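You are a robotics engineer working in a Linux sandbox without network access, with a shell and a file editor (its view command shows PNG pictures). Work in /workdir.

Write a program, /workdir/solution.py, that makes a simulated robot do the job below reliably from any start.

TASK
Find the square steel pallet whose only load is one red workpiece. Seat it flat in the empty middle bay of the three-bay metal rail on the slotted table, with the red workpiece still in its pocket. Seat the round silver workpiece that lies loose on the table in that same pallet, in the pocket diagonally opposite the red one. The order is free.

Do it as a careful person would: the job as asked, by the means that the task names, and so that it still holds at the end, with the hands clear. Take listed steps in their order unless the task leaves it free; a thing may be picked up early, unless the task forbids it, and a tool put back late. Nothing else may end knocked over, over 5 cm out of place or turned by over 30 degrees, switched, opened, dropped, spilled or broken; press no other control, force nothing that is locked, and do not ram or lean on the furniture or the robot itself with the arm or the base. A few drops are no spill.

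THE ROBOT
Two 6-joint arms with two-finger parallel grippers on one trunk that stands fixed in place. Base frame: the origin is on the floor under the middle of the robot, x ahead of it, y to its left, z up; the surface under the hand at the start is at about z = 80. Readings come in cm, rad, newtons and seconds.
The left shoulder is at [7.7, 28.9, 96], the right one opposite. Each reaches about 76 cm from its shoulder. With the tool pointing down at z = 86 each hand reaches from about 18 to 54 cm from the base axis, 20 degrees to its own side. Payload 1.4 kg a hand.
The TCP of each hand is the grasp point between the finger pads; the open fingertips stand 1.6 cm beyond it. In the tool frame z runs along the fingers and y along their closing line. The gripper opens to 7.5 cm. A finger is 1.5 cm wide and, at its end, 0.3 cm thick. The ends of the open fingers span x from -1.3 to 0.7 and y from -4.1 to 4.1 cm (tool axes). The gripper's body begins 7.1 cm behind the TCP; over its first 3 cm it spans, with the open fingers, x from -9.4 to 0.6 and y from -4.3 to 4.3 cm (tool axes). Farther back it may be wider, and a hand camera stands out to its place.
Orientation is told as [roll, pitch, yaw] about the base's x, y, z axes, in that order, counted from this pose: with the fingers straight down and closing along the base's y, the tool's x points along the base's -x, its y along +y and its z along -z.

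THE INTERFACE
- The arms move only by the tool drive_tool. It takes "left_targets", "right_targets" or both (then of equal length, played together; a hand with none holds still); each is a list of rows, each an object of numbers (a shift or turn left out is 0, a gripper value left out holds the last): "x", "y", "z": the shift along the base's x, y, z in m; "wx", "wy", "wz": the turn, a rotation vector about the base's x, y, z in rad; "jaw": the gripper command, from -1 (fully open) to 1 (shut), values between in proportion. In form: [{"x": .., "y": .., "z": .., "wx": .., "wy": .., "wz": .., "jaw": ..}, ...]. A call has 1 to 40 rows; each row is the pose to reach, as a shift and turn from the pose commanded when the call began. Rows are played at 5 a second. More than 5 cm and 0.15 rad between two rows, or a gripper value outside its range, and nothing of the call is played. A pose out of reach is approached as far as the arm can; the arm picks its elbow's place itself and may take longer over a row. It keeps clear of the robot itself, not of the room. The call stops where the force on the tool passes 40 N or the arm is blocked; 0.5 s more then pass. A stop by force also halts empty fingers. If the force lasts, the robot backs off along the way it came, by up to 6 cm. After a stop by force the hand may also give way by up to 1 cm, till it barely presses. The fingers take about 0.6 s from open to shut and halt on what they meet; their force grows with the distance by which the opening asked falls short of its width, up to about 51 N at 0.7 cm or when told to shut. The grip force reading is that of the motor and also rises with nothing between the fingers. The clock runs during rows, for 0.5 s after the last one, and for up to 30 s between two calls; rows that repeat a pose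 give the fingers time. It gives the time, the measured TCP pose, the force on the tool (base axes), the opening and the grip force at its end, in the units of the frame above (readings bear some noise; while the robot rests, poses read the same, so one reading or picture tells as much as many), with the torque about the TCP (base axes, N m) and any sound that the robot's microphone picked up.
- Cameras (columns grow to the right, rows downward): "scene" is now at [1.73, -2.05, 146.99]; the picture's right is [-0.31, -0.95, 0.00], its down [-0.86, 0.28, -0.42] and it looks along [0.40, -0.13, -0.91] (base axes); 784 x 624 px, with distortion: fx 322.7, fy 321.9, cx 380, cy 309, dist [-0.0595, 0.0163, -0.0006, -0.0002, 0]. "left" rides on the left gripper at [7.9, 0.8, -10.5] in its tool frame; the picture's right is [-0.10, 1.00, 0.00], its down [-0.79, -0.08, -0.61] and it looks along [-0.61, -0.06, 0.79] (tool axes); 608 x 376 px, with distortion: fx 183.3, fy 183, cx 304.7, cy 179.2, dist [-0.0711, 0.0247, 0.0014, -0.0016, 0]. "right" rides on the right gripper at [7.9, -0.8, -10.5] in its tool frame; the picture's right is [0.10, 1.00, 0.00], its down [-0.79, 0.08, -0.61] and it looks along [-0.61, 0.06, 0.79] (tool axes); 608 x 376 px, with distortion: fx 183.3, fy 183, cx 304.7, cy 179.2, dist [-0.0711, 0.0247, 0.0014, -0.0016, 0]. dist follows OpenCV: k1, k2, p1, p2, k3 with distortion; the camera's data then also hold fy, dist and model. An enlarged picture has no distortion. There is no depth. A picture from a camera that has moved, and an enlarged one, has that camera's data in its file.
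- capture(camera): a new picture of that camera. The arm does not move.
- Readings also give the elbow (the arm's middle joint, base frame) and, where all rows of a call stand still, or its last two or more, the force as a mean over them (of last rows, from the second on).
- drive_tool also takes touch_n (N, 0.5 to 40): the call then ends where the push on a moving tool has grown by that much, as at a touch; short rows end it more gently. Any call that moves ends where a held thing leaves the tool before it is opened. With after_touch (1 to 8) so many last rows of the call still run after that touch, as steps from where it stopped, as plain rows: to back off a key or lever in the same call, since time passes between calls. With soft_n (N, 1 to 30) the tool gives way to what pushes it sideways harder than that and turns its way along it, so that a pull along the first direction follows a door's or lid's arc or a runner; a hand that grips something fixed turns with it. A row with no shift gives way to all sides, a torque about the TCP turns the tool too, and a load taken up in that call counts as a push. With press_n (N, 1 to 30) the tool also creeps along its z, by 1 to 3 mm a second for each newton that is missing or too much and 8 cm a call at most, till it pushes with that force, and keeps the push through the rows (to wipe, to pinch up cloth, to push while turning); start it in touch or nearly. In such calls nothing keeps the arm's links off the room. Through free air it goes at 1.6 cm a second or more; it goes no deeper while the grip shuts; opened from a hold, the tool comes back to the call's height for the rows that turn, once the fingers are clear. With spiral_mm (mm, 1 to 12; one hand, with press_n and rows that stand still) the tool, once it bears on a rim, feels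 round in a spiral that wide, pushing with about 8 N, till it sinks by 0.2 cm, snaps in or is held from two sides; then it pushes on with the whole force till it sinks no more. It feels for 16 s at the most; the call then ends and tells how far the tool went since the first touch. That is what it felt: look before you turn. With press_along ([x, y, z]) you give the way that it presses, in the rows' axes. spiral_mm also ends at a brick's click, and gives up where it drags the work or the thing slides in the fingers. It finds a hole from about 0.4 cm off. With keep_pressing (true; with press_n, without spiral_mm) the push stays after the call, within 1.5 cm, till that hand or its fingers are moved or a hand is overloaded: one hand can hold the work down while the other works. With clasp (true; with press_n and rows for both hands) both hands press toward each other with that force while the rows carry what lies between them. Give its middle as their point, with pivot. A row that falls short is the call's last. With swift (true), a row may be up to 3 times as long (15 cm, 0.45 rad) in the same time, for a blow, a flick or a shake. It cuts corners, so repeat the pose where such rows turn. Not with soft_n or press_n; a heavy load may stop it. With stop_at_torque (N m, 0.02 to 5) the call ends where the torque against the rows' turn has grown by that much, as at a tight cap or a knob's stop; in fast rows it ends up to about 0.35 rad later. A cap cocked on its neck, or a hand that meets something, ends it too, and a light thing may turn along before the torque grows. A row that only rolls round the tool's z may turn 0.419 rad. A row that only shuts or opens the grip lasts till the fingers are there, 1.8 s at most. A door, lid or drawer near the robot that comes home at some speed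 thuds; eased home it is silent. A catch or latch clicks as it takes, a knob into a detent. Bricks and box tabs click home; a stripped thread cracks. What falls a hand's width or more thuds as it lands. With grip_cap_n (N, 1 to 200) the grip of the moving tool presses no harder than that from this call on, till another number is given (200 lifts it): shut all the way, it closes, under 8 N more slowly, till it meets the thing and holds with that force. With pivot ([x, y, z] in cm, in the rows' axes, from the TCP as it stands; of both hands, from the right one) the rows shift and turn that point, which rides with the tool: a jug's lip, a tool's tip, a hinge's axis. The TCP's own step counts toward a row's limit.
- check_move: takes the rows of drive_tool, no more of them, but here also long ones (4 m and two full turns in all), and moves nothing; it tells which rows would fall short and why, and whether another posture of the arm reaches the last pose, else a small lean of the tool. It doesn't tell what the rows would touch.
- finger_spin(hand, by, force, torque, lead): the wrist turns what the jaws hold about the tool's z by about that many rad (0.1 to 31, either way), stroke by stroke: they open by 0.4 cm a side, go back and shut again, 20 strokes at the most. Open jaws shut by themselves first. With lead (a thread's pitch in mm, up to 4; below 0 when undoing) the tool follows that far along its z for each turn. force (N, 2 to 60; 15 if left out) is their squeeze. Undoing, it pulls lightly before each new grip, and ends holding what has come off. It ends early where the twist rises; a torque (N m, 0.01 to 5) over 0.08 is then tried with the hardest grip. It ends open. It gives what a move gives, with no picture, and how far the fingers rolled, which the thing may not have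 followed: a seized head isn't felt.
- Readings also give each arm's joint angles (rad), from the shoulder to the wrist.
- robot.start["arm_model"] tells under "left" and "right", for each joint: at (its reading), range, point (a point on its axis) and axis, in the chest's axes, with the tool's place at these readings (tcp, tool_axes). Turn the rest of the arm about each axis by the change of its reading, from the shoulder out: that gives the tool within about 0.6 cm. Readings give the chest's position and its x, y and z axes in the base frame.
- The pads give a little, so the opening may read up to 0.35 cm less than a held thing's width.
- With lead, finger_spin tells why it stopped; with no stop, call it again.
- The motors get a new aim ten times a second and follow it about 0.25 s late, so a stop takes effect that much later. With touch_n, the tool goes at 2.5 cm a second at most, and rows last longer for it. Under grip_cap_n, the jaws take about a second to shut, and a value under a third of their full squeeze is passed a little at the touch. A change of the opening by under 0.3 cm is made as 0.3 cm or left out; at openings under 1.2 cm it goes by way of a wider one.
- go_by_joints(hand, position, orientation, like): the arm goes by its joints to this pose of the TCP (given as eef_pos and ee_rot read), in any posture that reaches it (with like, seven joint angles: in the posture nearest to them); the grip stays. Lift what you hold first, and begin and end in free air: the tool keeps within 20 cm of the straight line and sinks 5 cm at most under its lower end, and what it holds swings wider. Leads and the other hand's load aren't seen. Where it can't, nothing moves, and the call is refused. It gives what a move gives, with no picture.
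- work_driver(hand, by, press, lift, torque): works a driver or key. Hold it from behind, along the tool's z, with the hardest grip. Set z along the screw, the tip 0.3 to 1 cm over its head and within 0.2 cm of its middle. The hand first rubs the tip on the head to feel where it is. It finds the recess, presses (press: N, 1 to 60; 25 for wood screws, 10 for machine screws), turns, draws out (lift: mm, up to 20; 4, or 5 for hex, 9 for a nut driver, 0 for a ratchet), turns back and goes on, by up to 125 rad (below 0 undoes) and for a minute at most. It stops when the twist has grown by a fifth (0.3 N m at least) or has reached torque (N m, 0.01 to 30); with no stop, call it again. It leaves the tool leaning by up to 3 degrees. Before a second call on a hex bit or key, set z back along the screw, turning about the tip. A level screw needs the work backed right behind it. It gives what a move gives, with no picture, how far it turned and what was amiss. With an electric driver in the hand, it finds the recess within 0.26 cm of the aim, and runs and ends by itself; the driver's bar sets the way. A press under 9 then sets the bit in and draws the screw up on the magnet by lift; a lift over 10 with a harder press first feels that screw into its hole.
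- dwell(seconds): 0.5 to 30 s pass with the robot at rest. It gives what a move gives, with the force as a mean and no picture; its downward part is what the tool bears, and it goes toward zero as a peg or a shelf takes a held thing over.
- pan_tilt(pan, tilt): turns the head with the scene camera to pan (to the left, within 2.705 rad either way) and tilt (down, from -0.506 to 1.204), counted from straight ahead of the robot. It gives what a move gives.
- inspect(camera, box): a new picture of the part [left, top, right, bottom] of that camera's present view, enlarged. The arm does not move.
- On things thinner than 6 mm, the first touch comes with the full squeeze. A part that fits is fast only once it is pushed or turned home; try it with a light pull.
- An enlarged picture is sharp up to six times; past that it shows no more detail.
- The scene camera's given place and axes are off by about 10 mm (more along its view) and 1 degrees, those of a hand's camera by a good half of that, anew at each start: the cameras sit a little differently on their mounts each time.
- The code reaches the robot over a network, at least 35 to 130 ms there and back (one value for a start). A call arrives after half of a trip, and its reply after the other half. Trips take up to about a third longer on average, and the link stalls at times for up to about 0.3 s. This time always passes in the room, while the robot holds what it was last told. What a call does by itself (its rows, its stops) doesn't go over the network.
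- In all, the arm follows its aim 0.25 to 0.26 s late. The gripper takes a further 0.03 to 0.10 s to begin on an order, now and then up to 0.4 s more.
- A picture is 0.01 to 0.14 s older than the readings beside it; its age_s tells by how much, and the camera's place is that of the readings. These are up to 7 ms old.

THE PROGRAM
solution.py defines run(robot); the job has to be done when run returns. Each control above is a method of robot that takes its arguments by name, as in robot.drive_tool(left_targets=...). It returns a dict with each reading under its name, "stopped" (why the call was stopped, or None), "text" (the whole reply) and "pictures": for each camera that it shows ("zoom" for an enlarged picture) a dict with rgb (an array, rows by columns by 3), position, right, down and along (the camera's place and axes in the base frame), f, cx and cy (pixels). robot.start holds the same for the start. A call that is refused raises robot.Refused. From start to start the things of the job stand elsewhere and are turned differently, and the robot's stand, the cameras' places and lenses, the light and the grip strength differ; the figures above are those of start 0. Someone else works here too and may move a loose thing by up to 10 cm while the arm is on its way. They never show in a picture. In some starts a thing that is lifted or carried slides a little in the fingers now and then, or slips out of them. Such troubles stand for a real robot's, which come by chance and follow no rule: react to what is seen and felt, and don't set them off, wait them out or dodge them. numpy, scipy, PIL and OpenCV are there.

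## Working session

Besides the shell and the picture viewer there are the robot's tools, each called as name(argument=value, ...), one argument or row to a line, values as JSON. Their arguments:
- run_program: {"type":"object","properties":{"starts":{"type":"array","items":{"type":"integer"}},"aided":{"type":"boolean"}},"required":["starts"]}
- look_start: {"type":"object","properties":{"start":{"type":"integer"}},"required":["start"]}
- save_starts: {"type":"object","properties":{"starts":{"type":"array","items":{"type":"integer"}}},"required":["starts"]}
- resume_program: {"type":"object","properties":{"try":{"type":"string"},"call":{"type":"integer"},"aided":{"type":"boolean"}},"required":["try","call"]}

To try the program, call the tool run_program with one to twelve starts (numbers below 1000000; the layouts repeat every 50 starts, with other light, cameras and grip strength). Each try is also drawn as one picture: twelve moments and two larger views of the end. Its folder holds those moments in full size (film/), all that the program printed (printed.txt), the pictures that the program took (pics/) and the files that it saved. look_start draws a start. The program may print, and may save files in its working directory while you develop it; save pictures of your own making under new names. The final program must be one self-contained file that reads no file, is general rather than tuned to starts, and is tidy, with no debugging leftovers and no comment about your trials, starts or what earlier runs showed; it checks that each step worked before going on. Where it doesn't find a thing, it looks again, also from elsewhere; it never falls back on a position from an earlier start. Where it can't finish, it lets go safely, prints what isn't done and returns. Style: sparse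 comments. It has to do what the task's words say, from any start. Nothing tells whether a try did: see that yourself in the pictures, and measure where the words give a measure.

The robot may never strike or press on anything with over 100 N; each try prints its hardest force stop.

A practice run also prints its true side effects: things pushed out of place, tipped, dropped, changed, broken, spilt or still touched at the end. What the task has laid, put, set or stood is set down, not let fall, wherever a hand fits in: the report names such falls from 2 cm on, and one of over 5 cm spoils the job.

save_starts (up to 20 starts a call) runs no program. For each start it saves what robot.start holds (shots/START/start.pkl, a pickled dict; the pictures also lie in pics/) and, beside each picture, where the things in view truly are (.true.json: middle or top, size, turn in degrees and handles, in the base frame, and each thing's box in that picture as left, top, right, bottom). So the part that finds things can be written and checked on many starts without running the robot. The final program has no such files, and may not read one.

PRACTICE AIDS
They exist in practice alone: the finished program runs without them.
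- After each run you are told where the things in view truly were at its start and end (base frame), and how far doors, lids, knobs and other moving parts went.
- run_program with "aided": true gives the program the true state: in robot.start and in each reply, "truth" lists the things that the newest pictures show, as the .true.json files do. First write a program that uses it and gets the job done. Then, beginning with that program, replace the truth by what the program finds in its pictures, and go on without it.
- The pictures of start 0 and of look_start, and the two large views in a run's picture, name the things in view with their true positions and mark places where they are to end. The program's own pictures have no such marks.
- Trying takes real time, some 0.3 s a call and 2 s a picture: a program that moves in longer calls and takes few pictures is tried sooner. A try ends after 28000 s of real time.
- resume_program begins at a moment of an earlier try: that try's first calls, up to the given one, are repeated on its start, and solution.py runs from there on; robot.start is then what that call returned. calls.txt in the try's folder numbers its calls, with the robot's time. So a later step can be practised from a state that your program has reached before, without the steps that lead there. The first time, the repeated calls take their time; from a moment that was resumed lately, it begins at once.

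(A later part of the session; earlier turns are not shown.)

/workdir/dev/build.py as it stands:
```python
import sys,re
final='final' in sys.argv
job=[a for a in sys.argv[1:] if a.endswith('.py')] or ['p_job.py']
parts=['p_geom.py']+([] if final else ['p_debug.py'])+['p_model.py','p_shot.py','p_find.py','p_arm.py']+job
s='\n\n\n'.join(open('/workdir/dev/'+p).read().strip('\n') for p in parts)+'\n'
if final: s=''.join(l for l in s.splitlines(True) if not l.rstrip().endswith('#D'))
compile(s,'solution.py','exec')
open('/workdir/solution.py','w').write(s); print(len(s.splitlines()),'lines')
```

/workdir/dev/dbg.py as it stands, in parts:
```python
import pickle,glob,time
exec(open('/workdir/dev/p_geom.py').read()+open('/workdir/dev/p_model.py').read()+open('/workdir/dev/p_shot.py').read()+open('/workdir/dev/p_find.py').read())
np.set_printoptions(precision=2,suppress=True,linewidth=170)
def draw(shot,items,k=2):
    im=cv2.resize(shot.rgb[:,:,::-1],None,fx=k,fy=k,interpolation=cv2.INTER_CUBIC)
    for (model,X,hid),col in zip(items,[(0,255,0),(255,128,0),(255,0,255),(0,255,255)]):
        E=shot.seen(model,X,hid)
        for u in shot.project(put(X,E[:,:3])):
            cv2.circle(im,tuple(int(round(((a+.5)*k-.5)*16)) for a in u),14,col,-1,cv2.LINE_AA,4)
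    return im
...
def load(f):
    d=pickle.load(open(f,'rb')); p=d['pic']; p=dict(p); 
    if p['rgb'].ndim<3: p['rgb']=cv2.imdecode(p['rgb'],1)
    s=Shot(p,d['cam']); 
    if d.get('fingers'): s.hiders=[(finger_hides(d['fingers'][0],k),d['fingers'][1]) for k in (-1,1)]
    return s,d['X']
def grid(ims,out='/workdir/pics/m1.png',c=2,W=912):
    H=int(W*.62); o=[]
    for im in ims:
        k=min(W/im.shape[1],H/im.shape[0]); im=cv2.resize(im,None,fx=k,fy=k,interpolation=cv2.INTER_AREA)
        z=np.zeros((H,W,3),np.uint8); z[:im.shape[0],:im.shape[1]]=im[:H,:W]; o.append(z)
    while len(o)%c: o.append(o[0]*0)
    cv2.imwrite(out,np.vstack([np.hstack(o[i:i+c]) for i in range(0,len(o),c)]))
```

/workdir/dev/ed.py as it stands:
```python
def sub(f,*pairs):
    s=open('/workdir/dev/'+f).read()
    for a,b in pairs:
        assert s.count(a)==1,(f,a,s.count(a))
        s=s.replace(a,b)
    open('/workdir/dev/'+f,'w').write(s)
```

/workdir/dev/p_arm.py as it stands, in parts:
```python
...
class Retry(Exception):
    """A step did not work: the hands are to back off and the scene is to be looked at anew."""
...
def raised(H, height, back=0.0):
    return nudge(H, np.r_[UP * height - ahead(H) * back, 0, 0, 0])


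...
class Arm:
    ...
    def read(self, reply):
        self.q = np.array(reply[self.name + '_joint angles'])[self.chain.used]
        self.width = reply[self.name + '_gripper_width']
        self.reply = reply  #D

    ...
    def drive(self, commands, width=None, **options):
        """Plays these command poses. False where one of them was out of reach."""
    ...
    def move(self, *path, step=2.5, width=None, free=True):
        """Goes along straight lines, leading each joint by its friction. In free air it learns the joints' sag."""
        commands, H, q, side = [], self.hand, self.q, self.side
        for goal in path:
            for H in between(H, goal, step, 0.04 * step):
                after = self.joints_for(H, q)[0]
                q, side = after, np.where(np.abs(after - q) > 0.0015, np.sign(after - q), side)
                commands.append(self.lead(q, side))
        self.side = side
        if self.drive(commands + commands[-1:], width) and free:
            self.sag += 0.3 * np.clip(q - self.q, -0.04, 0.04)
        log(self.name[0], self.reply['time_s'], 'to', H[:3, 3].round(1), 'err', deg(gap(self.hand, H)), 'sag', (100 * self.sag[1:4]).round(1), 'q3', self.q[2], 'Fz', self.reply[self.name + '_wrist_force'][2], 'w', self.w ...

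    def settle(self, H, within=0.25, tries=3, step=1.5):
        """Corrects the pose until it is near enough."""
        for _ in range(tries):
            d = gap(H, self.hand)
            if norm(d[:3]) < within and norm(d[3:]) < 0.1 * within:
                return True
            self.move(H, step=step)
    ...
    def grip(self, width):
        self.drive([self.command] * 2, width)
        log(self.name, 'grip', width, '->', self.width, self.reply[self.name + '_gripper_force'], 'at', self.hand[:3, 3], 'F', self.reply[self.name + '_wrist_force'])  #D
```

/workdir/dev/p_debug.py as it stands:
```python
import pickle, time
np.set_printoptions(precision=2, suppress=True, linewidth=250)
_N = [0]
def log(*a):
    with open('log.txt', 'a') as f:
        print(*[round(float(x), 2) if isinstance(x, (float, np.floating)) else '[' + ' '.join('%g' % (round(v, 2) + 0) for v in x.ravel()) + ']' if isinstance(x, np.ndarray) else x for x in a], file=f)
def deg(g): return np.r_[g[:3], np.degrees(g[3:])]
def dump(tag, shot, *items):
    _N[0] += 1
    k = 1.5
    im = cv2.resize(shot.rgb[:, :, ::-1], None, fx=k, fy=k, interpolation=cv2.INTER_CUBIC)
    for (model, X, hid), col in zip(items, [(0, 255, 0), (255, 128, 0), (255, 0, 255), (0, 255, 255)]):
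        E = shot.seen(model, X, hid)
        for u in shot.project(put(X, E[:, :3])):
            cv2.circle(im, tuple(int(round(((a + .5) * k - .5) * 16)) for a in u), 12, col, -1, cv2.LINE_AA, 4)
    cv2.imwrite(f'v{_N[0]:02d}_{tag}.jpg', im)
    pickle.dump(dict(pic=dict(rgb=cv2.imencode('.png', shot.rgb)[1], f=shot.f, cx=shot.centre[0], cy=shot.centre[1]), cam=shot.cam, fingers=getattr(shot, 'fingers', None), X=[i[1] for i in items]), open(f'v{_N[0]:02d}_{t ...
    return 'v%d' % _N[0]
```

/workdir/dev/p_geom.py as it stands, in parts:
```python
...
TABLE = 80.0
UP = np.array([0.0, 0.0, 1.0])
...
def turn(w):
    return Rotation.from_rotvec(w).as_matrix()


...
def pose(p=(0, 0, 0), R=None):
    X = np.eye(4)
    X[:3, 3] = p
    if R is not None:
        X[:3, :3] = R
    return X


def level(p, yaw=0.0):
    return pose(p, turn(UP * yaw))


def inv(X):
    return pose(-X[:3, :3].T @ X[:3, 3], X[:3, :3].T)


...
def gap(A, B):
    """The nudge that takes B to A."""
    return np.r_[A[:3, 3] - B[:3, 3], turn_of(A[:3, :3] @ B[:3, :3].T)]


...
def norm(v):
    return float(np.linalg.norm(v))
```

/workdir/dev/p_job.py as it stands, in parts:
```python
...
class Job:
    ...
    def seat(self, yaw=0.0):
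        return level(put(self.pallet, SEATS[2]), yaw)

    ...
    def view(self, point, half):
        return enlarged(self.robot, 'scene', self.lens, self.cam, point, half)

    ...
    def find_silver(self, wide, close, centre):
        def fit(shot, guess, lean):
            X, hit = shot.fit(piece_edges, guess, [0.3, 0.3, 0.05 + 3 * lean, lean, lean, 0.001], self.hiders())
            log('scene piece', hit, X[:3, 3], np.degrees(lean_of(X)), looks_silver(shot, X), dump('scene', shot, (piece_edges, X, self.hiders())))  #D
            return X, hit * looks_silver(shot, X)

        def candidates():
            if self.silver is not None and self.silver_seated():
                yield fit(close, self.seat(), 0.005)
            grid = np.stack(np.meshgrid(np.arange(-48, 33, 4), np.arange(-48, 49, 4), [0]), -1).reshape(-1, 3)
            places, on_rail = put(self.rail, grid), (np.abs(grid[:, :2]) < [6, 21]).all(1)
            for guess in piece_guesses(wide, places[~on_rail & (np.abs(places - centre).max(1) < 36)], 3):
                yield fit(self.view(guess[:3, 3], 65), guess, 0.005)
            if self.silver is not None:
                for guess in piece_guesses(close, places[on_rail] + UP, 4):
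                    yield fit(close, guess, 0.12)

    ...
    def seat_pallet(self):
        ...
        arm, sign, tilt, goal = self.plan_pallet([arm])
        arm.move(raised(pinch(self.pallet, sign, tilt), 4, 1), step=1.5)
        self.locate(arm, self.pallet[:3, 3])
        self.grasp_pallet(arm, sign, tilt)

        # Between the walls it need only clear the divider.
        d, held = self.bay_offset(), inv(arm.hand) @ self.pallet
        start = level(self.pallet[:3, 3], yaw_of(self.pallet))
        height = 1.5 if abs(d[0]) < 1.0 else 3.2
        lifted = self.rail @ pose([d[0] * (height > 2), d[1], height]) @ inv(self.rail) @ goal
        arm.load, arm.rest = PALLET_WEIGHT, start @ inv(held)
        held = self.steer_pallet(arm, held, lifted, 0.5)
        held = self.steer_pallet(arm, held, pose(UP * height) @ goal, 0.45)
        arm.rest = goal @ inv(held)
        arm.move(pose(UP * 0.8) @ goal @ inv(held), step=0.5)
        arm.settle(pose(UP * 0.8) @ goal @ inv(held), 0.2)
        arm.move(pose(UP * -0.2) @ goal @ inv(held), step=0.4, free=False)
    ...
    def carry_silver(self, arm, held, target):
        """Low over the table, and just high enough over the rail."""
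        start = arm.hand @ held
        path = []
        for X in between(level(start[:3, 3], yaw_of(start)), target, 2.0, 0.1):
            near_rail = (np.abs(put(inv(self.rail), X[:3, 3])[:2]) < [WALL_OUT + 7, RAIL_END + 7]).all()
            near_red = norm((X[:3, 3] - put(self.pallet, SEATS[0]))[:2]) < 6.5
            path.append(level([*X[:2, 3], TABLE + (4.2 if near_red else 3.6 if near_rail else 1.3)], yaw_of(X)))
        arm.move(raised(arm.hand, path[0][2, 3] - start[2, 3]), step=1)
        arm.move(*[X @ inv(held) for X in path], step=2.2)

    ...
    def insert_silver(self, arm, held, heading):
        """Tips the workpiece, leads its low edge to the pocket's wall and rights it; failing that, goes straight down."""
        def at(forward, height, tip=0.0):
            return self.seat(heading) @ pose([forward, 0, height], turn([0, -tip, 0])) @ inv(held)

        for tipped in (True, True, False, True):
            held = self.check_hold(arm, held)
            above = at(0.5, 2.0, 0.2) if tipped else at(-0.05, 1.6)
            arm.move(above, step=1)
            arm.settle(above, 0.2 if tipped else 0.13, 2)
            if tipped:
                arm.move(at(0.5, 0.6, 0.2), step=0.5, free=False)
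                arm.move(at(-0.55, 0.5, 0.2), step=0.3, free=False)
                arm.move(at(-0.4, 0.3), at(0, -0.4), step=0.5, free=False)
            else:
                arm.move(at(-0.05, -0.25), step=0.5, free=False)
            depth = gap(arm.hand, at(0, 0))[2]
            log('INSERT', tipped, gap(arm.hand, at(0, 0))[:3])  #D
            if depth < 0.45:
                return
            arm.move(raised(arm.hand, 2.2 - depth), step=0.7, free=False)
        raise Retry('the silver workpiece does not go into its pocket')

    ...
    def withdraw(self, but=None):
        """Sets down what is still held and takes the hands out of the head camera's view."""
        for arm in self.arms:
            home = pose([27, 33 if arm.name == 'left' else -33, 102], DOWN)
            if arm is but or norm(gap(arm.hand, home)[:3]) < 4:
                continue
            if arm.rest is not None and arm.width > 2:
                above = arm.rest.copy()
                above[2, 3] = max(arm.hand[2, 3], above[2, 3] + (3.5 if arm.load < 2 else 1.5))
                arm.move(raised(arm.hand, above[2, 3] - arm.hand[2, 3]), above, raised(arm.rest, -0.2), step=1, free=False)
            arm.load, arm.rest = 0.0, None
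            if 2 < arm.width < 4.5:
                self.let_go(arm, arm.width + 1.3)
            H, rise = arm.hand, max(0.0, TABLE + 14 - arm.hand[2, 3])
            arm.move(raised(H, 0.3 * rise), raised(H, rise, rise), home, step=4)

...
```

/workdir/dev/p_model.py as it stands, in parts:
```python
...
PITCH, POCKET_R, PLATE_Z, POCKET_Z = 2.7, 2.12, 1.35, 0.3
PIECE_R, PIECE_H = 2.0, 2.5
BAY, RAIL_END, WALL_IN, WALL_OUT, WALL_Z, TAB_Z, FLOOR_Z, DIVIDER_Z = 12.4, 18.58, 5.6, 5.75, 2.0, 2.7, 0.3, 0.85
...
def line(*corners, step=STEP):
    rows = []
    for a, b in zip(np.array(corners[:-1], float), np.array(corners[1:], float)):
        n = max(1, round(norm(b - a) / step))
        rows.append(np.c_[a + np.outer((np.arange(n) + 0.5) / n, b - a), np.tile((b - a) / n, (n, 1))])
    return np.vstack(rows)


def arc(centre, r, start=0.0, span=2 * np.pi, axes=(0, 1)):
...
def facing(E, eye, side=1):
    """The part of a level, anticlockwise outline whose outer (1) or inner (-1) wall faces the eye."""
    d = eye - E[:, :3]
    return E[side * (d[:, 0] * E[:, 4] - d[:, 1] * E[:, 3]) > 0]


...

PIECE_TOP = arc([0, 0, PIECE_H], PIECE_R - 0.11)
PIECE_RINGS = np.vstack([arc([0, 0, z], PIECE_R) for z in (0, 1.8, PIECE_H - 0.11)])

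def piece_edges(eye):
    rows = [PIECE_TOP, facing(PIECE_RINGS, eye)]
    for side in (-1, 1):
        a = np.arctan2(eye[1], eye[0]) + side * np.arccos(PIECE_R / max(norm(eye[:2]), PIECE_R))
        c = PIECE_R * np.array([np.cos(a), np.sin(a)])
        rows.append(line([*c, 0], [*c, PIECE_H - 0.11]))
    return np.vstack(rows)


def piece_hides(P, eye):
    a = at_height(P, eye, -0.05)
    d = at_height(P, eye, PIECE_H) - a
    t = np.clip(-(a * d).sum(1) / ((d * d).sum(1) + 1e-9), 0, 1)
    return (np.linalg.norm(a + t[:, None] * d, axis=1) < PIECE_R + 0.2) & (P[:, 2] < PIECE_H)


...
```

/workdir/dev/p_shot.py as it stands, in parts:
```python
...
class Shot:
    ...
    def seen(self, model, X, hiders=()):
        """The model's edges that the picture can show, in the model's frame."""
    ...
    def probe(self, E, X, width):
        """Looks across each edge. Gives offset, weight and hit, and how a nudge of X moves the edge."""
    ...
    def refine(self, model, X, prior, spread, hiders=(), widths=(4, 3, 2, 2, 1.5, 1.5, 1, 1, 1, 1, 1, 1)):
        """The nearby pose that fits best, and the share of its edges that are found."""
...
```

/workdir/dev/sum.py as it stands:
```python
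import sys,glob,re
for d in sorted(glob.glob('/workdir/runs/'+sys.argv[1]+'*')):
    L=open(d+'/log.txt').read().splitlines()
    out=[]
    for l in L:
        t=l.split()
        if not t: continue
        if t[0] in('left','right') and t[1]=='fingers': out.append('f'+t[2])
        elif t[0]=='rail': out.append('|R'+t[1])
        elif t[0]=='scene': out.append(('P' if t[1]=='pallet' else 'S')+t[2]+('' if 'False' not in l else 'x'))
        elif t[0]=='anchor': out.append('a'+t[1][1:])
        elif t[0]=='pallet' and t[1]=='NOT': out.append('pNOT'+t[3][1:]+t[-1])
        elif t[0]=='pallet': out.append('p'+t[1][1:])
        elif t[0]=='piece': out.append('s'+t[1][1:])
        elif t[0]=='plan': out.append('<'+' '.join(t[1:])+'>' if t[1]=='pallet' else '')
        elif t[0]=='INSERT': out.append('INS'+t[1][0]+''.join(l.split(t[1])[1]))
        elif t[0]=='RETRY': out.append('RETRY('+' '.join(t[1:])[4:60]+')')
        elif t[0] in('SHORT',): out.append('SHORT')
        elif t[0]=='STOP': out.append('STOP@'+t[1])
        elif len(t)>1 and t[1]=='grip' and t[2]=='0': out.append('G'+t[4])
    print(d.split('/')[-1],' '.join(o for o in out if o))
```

```bash
cd /workdir/dev && python3 - <<'E'
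from ed import sub
sub('p_arm.py',
("""        if self.drive(commands + commands[-1:], width) and free:
            self.sag += 0.3 * np.clip(q - self.q, -0.04, 0.04)
        log(""","""        reached = self.drive(commands + commands[-1:], width)
        log("""),
("""'w', self.width)  #D

    def settle""","""'w', self.width)  #D
        if free and reached:
            d = gap(H, self.hand)
            if norm(d[:3]) > 1.8 or norm(d[3:]) > 0.08:
                raise Retry(f'something holds the {self.name} hand up')
            self.sag += 0.3 * np.clip(q - self.q, -0.04, 0.04)

    def settle"""))
sub('p_job.py',
("yield fit(close, self.seat(), 0.005)","yield fit(self.view(self.seat()[:3, 3], 65), self.seat(), 0.005)"),
("height = 1.5 if","height = 1.75 if"),
("(4.2 if near_red else 3.6 if near_rail else 1.3)","(4.6 if near_red else 4.2 if near_rail else 1.8)"),
("above[2, 3] + (3.5 if arm.load < 2 else 1.5)","above[2, 3] + (4.2 if arm.load < 2 else 1.75)"),
("""            depth = gap(arm.hand, at(0, 0))[2]
""","""            d = gap(arm.hand, at(0, 0))
"""),
("            if depth < 0.45:\n","            if d[2] < 0.45 and norm(d[:2]) < 0.7:\n"),
("raised(arm.hand, 2.2 - depth)","raised(arm.hand, 2.2 - d[2])"))
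E
cat > x4.py <<'E'
DROPS = [(-3.0, 0.0, 4.2), (0.5, 0.3, 2.6), (2.7, -2.7, 4.2), (-1.5, -8.0, 4.2), (-5.0, 2.0, 4.2)]
_ins = Job.insert_silver
def _drop(self, arm, held, heading):
    if not DROPS:
        return _ins(self, arm, held, heading)
    x, y, z = DROPS.pop(0)
    p = self.seat()[:3, 3]
    arm.move(level([p[0] + x, p[1] + y, TABLE + z], heading) @ pose(R=turn([0, -0.1, 0])) @ inv(held))
    log('DROP', x, y, z)
    arm.grip(4.6)
    raise Retry('forced drop')
Job.insert_silver = _drop
ATTEMPTS = 20
E
python3 build.py p_job.py x4.py
```

```text
1135 lines
```

run_program(
  starts=[13,51],
  aided=true,
)

```text
start 13: the program ran to its end; ended at 193 s after 211 calls; force stops 0; side effects: none; picture: runs/017_start13/film.png
truly, at the start (base frame, cm): steel pallet three middle [55.0, -9.0, 81.0], turned -90.0 degrees; middle rail bay top [55.0, 3.4, 80.3], turned -90.0 degrees; silver workpiece middle [33.9, 6.9, 81.2], turned -86.0 degrees; front left pocket of pallet three top [52.3, -6.3, 80.6], turned -90.0 degrees; red workpiece middle [57.7, -11.7, 81.8], turned -90.0 degrees; steel pallet two middle [55.0, 15.8, 81.0], turned -90.0 degrees
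truly, at the end (base frame, cm): steel pallet three middle [54.7, 3.3, 81.0], turned -90.0 degrees; middle rail bay top [55.0, 3.4, 80.3], turned -90.0 degrees; silver workpiece middle [55.2, 3.4, 83.7], turned 127.0 degrees; front left pocket of pallet three top [52.0, 6.0, 80.6], turned -90.0 degrees; near arm right jaw middle [45.0, -56.9, 81.8], slid to -0.0 (shut -0.4, open 1.7); near arm wrist middle [48.7, -58.7, 86.6], turned to 2.0 degrees (shut -60.0, open 70.0); near arm left jaw middle [45.0, -60.5, 81.8], slid to -0.0 (shut -0.4, open 1.7); steel pallet two middle [55.0, 15.8, 81.0], turned -90.0 degrees; near arm forearm middle [55.8, -58.7, 95.0], turned to 48.0 degrees (shut -30.0, open 60.0); red air valve middle [41.5, -61.9, 75.1], turned to 0.0 degrees (shut 0.0, open 90.0); near arm upper link middle [61.5, -59.7, 95.7], turned to 0.0 degrees (shut -12.0, open 40.0)
truly, parts that move: near arm right jaw slides from -4 (shut) to 17 (open) mm: -0 at the start, -0 to -0 on the way, -0 at the end; near arm wrist turns from -60 (shut) to 70 (open) degrees: 2 at the start, 2 to 2 on the way, 2 at the end; near arm left jaw slides from -4 (shut) to 17 (open) mm: -0 at the start, -0 to -0 on the way, -0 at the end; near arm forearm turns from -30 (shut) to 60 (open) degrees: 48 at the start, 48 to 48 on the way, 48 at the end; red air valve turns from 0 (shut) to 90 (open) degrees: 0 at the start, 0 to 0 on the way, 0 at the end; near arm upper link turns from -12 (shut) to 40 (open) degrees: 0 at the start, 0 to 0 on the way, 0 at the end
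Looking again: the hand camera does not show the silver workpiece where it should be
Looking again: forced drop
Looking again: forced drop
Looking again: forced drop
Looking again: the silver workpiece is not in view
Looking again: the silver workpiece is not in view
Looking again: the silver workpiece is not in view
Looking again: the silver workpiece is not in view
Looking again: the silver workpiece is not in view
Looking again: the silver workpiece is not in view
Looking again: the silver workpiece is not in view
Looking again: the silver workpiece is not in view
Looking again: the silver workpiece is not in view
Looking again: the silver workpiece is not in view
Looking again: the silver workpiece is not in view
Looking again: the silver workpiece is not in view
Looking again: the silver workpiece is not in view
Looking again: the silver workpiece is not in view
Looking again: the silver workpiece is not in view
Looking again: the silver workpiece is not in view
Not done: the last check by sight

start 51: the program ran to its end; ended at 187 s after 187 calls; force stops 0; side effects: none; picture: runs/017_start51/film.png
truly, at the start (base frame, cm): steel pallet three middle [55.3, -6.4, 81.0], turned 179.0 degrees; middle rail bay top [55.0, 8.4, 80.3], turned -90.0 degrees; silver workpiece middle [42.5, 4.6, 81.2], turned -32.0 degrees; front left pocket of pallet three top [58.1, -3.8, 80.6], turned 179.0 degrees; red workpiece middle [52.5, -9.0, 81.8], turned 179.0 degrees; steel pallet two middle [55.0, 20.8, 81.0], turned -90.0 degrees; near arm right jaw middle [45.0, -51.9, 81.8], slid to -0.0 (shut -0.4, open 1.7)
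truly, at the end (base frame, cm): steel pallet three middle [55.4, 8.3, 81.0], turned -180.0 degrees; middle rail bay top [55.0, 8.4, 80.3], turned -90.0 degrees; silver workpiece middle [58.1, 11.1, 82.6], turned -42.0 degrees; front left pocket of pallet three top [58.1, 11.0, 80.6], turned -180.0 degrees; near arm right jaw middle [45.0, -51.9, 81.8], slid to -0.0 (shut -0.4, open 1.7); near arm wrist middle [48.7, -53.7, 86.6], turned to 2.0 degrees (shut -60.0, open 70.0); near arm left jaw middle [45.0, -55.5, 81.8], slid to -0.0 (shut -0.4, open 1.7); near arm forearm middle [55.8, -53.7, 95.0], turned to 48.0 degrees (shut -30.0, open 60.0); steel pallet two middle [55.0, 20.8, 81.0], turned -90.0 degrees; red air valve middle [41.5, -56.9, 75.1], turned to 0.0 degrees (shut 0.0, open 90.0); near arm upper link middle [61.5, -54.7, 95.7], turned to 0.0 degrees (shut -12.0, open 40.0); red workpiece middle [52.7, 5.6, 81.8], turned 179.0 degrees; near arm turret middle [62.6, -53.4, 87.1], turned to 0.0 degrees (shut -110.0, open 12.0)
truly, parts that move: near arm right jaw slides from -4 (shut) to 17 (open) mm: -0 at the start, -0 to -0 on the way, -0 at the end; near arm wrist turns from -60 (shut) to 70 (open) degrees: 2 at the start, 2 to 2 on the way, 2 at the end; near arm left jaw slides from -4 (shut) to 17 (open) mm: -0 at the start, -0 to -0 on the way, -0 at the end; near arm forearm turns from -30 (shut) to 60 (open) degrees: 48 at the start, 48 to 48 on the way, 48 at the end; red air valve turns from 0 (shut) to 90 (open) degrees: 0 at the start, 0 to 0 on the way, 0 at the end; near arm upper link turns from -12 (shut) to 40 (open) degrees: 0 at the start, 0 to 0 on the way, 0 at the end; near arm turret turns from -110 (shut) to 12 (open) degrees: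 0 at the start, 0 to 0 on the way, 0 at the end
Looking again: the hand camera does not show the silver workpiece where it should be
Looking again: forced drop
Looking again: forced drop
Looking again: the silver workpiece is not in view
Looking again: the silver workpiece is not in view
Looking again: the silver workpiece is not in view
Looking again: the silver workpiece is not in view
Looking again: the silver workpiece is not in view
Looking again: the silver workpiece is not in view
Looking again: the silver workpiece is not in view
Looking again: the silver workpiece is not in view
Looking again: the silver workpiece is not in view
Looking again: the silver workpiece is not in view
Looking again: the silver workpiece is not in view
Looking again: the silver workpiece is not in view
Looking again: the silver workpiece is not in view
Looking again: the silver workpiece is not in view
Looking again: the silver workpiece is not in view
Looking again: the silver workpiece is not in view
Looking again: the silver workpiece is not in view
Not done: seating the silver workpiece in its pocket
```

```bash
cd /workdir && python3 dev/sum.py 017 | cut -c1-1150 | sed -E 's/ a\.[5-9][0-9]?//g; s/ p\.[5-9][0-9]?//g'; for r in 017_start13 017_start51; do grep -A7 DROP runs/$r/log.txt | grep -E "DROP|scene piece" | cut -c1-100; done; python3 - <<'E'
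import glob,cv2,numpy as np
ims=[]
for r in ('017_start13','017_start51'):
    fs=sorted(glob.glob(f'/workdir/runs/{r}/pics/*zoom*.png')); 
    print(len(fs),fs[-5:][0])
    L=open(f'/workdir/runs/{r}/log.txt').read().split('DROP')[-1]
    import re
    v=re.findall(r'scene pallet.* v(\d+)',L)[0]
    im=cv2.imread(glob.glob(f'/workdir/runs/{r}/v{int(v):02d}_*.jpg')[0]); h,w=im.shape[:2]; ims.append(cv2.resize(im[h//4:3*h//4,w//4:3*w//4],None,fx=1.3,fy=1.3))
cv2.imwrite('/workdir/pics/m1.png',np.hstack(ims))
E
```

```text
017_start13 f0.74 f0.75 |R0.64 P0.61 S0.71 <pallet left 1 40.0 0.8> <pallet left 1 40.0 0.8> G3.31 s.56 s.09 RETRY(hand camera does not show the silver workpiece where it ) P0.59 S0.73 s.55 s.6 s.57 G3.87 RETRY(ed drop) P0.59 S0.67 s.58 s.59 s.61 G3.87 RETRY(ed drop) P0.51x S0.15x S0.07 S0.11 S0.58x S0.51 s.5 s.5 s.62 G3.86 RETRY(ed drop) P0.52 S0.26 S0.14x S0.11 S0.16 S0.35 S0.4x S0.29 S0.28 RETRY(silver workpiece is not in view) |R0.64 P0.54 S0.27 S0.14x S0.08x S0.06 S0.33 S0.31 S0.32 S0.43x RETRY(silver workpiece is not in view) |R0.66 P0.51 S0.25 S0.14x S0.1x S0.12 S0.35 S0.3 S0.41x S0.32 RETRY(silver workpiece is not in view) |R0.66 P0.54 S0.24 S0.14x S0.12 S0.11 S0.41x S0.36 S0.31 S0.33 RETRY(silver workpiece is not in view) |R0.65 P0.51 S0.26 S0.12x S0.14x S0.12 S0.32 S0.34x S0.26 S0.28 RETRY(silver workpiece is not in view) |R0.65 P0.52 S0.27 S0.13x S0.1x S0.07 S0.32 S0.37x S0.29 S0.35 RETRY(silver workpiece is not in view) |R0.63 P0.54 S0.26 S0.15x S0.13x S0.1x S0.33 S0.31 S0.43x S0.33 RETRY(silver workpiece is not in view) |R0.66 P0.51 S0.26 S0.12 S0.23x S0.14x
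017_start51 f0.77 f0.75 |R0.62 P0.59 S0.71 <pallet right -1 38.0 0.8> a.43 a.45 p.46 <pallet right -1 42.0 0.8> a.39 a.44 G3.3 a.41 p.48 a.47 p.47 p.48 s.6 s.11 RETRY(hand camera does not show the silver workpiece where it ) P0.55 S0.69 s.56 s.54 s.61 G3.86 RETRY(ed drop) P0.49x S0.16 S0.11 S0.1 S0.58 s.57 s.52 s.59 G3.86 RETRY(ed drop) P0.5x S0.11 S0.16 S0.11 S0.6x S0.35x S0.29 S0.39 RETRY(silver workpiece is not in view) |R0.59 P0.5x S0.09 S0.06 S0.1x S0.6x S0.31 S0.29 S0.34 RETRY(silver workpiece is not in view) |R0.61 P0.5x S0.16 S0.14 S0.12 S0.59x S0.28 S0.55x S0.32 RETRY(silver workpiece is not in view) |R0.63 P0.51x S0.16 S0.11 S0.07 S0.59x S0.35 S0.37 S0.29 RETRY(silver workpiece is not in view) |R0.6 P0.5x S0.08x S0.08x S0.15 S0.61x S0.29 S0.38 S0.55x RETRY(silver workpiece is not in view) |R0.61 P0.49x S0.16 S0.15 S0.08 S0.61x S0.32 S0.3 S0.38 RETRY(silver workpiece is not in view) |R0.59 P0.49x S0.1 S0.13 S0.08x S0.6x S0.34 S0.31 S0.53x RETRY(silver workpiece is not in view) |R0.61 P0.5x S0.16x S0.15 S0.17 S0.6x S0.27 S0.55x S0.3 RETRY(silver workpiece is not in view) |R0.62 P0.5x S0.15 S0.17
DROP -3.0 0.0 4.2
scene piece 0.67 [42.28 10.09 80.01] 0.36 True v17
DROP 0.5 0.3 2.6
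scene piece 0.15 [56.27 25.55 80] 0.04 False v22
scene piece 0.07 [61.18 -8.3 79.99] 0.06 True v23
DROP 2.7 -2.7 4.2
scene piece 0.26 [51.78 6.46 80.48] 0.15 True v31
scene piece 0.14 [56.27 25.55 80] 0.03 False v32
DROP -3.0 0.0 4.2
scene piece 0.16 [51.68 -33.06 80.01] 0.17 True v18
scene piece 0.11 [50.1 -29.16 80] 0.05 True v19
DROP 0.5 0.3 2.6
scene piece 0.11 [50.08 -29.14 80] 0.02 True v26
scene piece 0.16 [51.7 -33.06 80] 0.16 True v27
129 /workdir/runs/017_start13/pics/226_zoom.png
113 /workdir/runs/017_start51/pics/200_zoom.png
```

View /workdir/pics/m1.png

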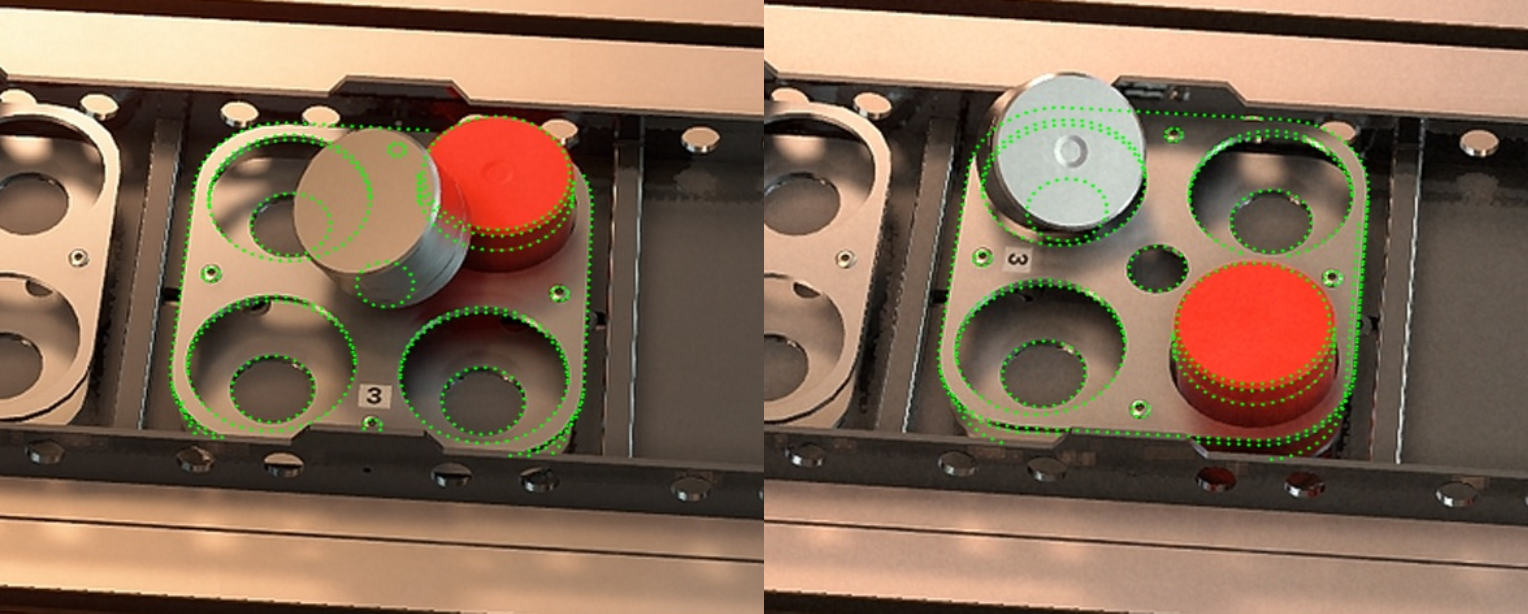

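```bash
cd /workdir/dev && python3 - <<'E'
from ed import sub
sub('p_model.py',
("PIECE_TOP = arc([0, 0, PIECE_H], PIECE_R - 0.11)\n","PIECE_TOP = np.vstack([arc([0, 0, PIECE_H], r) for r in (PIECE_R - 0.11, 0.4)])\nPIECE_FOOT = arc([0, 0, 0], PIECE_R)\n"),
("    rows = [PIECE_TOP, facing(PIECE_RINGS, eye)]\n","    rows = [facing(PIECE_RINGS, eye)] + [PIECE_TOP] * int(eye[2] > PIECE_H) + [facing(PIECE_FOOT, eye, -1)] * int(eye[2] < 0)\n"))
E
cat > t11.py <<'E'
exec(open('/workdir/dev/dbg.py').read())
FLIP=pose(UP*PIECE_H,np.diag([1.,-1,-1]))
ims=[]
for d in sorted(glob.glob('/workdir/runs/01[567]*')):
    out=[]
    for f in sorted(glob.glob(d+'/v*_piece.pkl')):
        s,(X,)=load(f)
        if X[2,3]>80.4 and '017' not in d: continue
        sp=np.array([.2,.2,.2,.03,.03,.03])
        a,h=s.refine(piece_edges,X,X,sp); Y=X@FLIP; b,g=s.refine(piece_edges,Y,Y,sp)
        if max(h,g)>.35: out.append(('%s:'%f[-13:-10] if '017' in d else '')+'%.2f/%+.2f'%(h,h-g))
        if '017_start13' in d and f[-12:-10] in ('19','20'): ims+=[draw(s,[(piece_edges,a,[])]),draw(s,[(piece_edges,b,[])])]
    print(d[-10:],' '.join(out))
grid(ims,W=640)
E
python3 t11.py
```

```text
015_start0 0.50/+0.02 0.61/+0.10 0.62/+0.03
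015_start1 0.62/+0.08 0.63/+0.08 0.61/+0.04
015_start4 0.53/+0.04 0.53/+0.04 0.57/+0.08 0.61/+0.14
015_start9 0.57/+0.04 0.54/+0.02 0.62/+0.06 0.60/+0.03 0.54/+0.03 0.61/+0.08 0.58/+0.03 0.50/+0.00 0.61/+0.11 0.60/+0.06
16_start10 0.49/+0.04 0.55/+0.04 0.60/+0.08 0.58/+0.09
16_start11 0.51/-0.01 0.55/+0.04 0.61/+0.03
16_start12 0.56/+0.06 0.62/+0.05 0.62/+0.06
16_start16 0.60/+0.06 0.58/+0.02 0.55/+0.04
016_start2 0.62/-0.01 0.61/-0.01 0.59/+0.01
16_start29 0.50/-0.03 0.54/-0.03 0.55/-0.03 0.51/+0.03
016_start5 0.52/-0.02 0.46/+0.00 0.57/+0.08 0.57/-0.00
016_start6 0.58/-0.03 0.66/+0.02 0.65/+0.01
016_start7 0.56/+0.05 0.61/+0.05 0.68/+0.08 0.61/+0.04
016_start8 0.56/+0.04 0.64/+0.08 0.63/+0.03 0.37/-0.14 0.55/-0.02 0.53/-0.03 0.53/+0.00
17_start13 v09:0.58/-0.00 v13:0.53/-0.04 v14:0.58/+0.02 v15:0.57/+0.04 v18:0.55/-0.14 v19:0.54/-0.10 v20:0.57/-0.09 v27:0.41/-0.02 v28:0.42/+0.00 v29:0.49/-0.01
17_start51 v10:0.61/+0.10 v14:0.56/+0.04 v15:0.55/+0.07 v16:0.60/+0.06 v22:0.55/+0.00 v23:0.51/+0.05 v24:0.55/+0.03
```

View /workdir/pics/m1.png

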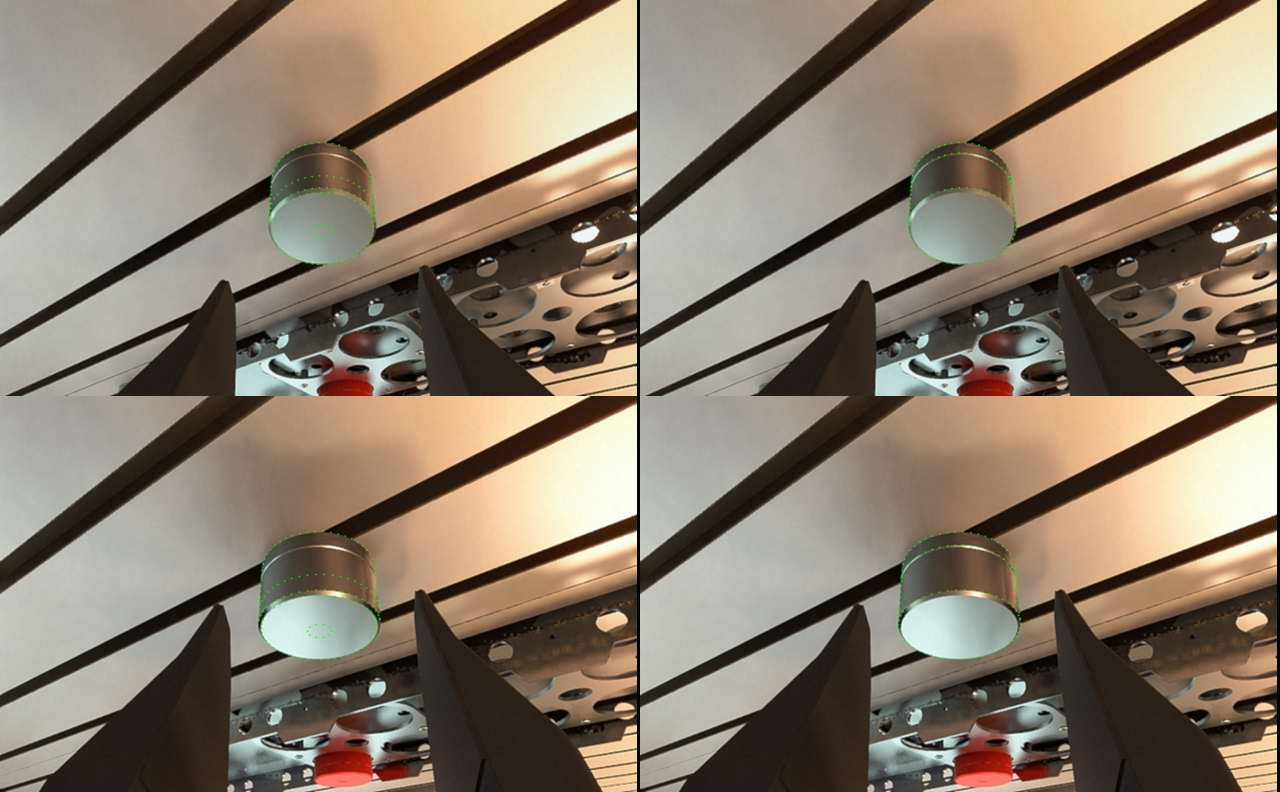

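```bash
cd /workdir/dev && python3 - <<'E'
s=open('p_model.py').read()
a=s.index("PIECE_TOP ="); b=s.index("def piece_hides")
s=s[:a]+'''PIECE_FOOT, PIECE_TOP = (arc([0, 0, z], PIECE_R - CHAMFER) for z in (0, PIECE_H))
PIECE_GROOVE = arc([0, 0, 1.8], PIECE_R)
PIECE_RINGS = np.vstack([PIECE_GROOVE] + [arc([0, 0, z], PIECE_R) for z in (CHAMFER, PIECE_H - CHAMFER)])
OVERTURNED = pose(UP * PIECE_H, np.diag([1.0, -1.0, -1.0]))


def piece_edges(eye):
    rows = [facing(PIECE_RINGS, eye)]
    if not 0 < eye[2] < PIECE_H:
        rows.append(PIECE_TOP if eye[2] > 0 else PIECE_FOOT)
    for side in (-1, 1):
        a = np.arctan2(eye[1], eye[0]) + side * np.arccos(PIECE_R / max(norm(eye[:2]), PIECE_R))
        c = PIECE_R * np.array([np.cos(a), np.sin(a)])
        rows.append(line([*c, CHAMFER], [*c, PIECE_H - CHAMFER]))
    return np.vstack(rows)


'''+s[b:]
s=s.replace("PIECE_R, PIECE_H = 2.0, 2.5","PIECE_R, PIECE_H, CHAMFER = 2.0, 2.5, 0.11")
open('p_model.py','w').write(s)
E
cat >> p_find.py <<'E'


def groove_hit(shot, X, hiders):
    """How plainly the groove near the workpiece's top shows where this pose has it."""
    E = shot.seen(lambda eye: facing(PIECE_GROOVE, eye), X, hiders)
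    return shot.probe(E, X, 1.5)[2] if len(E) > 5 else 0.0
E
cat > t11.py <<'E'
exec(open('/workdir/dev/dbg.py').read())
for d in sorted(glob.glob('/workdir/runs/01[567]*')):
    out=[]
    for f in sorted(glob.glob(d+'/v*_piece.pkl')):
        s,(X,)=load(f)
        if X[2,3]>80.4 and '017' not in d: continue
        sp=np.array([.2,.2,.2,.03,.03,.03])
        a,h=s.refine(piece_edges,X,X,sp)
        if h>.35: out.append(('%s:'%f[-13:-10] if '017' in d else '')+'%.2f(%.2f)%.1f/%.1f'%(h,a[2,3]-80,groove_hit(s,a,[]),groove_hit(s,a@OVERTURNED,[])))
    print(d[-8:],' '.join(out).replace('0.','.'))
E
python3 t11.py
```

```text
5_start0 .51(-.04).3/.1 .63(-.02).5/.1 .70(.01).6/.1
5_start1 .61(.06).4/.2 .64(.04).5/.1 .65(.05).6/.2
5_start4 .53(-.16).4/.1 .56(.07).4/.1 .61(.06).5/.1 .61(-.02).6/.1
5_start9 .58(.01).4/.1 .56(-.09).3/.2 .65(-.19).5/.1 .66(-.19).6/.1 .55(-.11).3/.1 .66(-.21).6/.1 .64(-.22).6/.1 .50(-.14).3/.1 .60(-.28).5/.1 .66(-.21).6/.1
_start10 .48(.07).2/.1 .54(.09).2/.2 .62(.03).4/.1 .66(.05).6/.1
_start11 .52(-.22).3/.2 .54(-.22).4/.1 .65(-.25).5/.1
_start12 .58(-.22).3/.2 .64(-.20).5/.1 .68(-.19).6/.1
_start16 .61(.26).4/.1 .61(.28).4/.1 .64(.22).6/.1
6_start2 .63(-.02).3/.2 .64(-.01).4/.2 .63(.00).5/.1
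_start29 .50(.01).3/.2 .57(-.15).4/.1 .59(-.23).6/.1 .57(-.15).5/.1
6_start5 .54(.20).3/.2 .46(-.19).1/.1 .58(-.11).3/.1 .64(-.14).5/.1
6_start6 .57(-.15).3/.2 .67(-.14).6/.2 .75(-.21).7/.1
6_start7 .57(-.13).4/.1 .65(-.09).5/.2 .73(-.06).6/.1 .68(-.10).6/.1
6_start8 .56(.11).2/.2 .67(.11).4/.1 .68(.19).5/.1 .40(.18).4/.4 .56(.04).3/.2 .57(.04).4/.2 .60(.03).5/.1
_start13 v09:.58(-.15).4/.2 v13:.54(-.21).3/.2 v14:.60(-.27).5/.1 v15:.61(-.25).5/.1 v18:.59(-.10).1/.4 v19:.59(-.20).1/.5 v20:.64(-.24).1/.5 v27:.47(.42).1/.3 v28:.44(.42).1/.3 v29:.53(.36).2/.3
_start51 v10:.61(.04).4/.1 v14:.58(-.02).3/.1 v15:.57(.06).4/.1 v16:.67(.04).6/.0 v22:.56(1.87).4/.1 v23:.54(1.77).6/.1 v24:.59(1.66).5/.1
```

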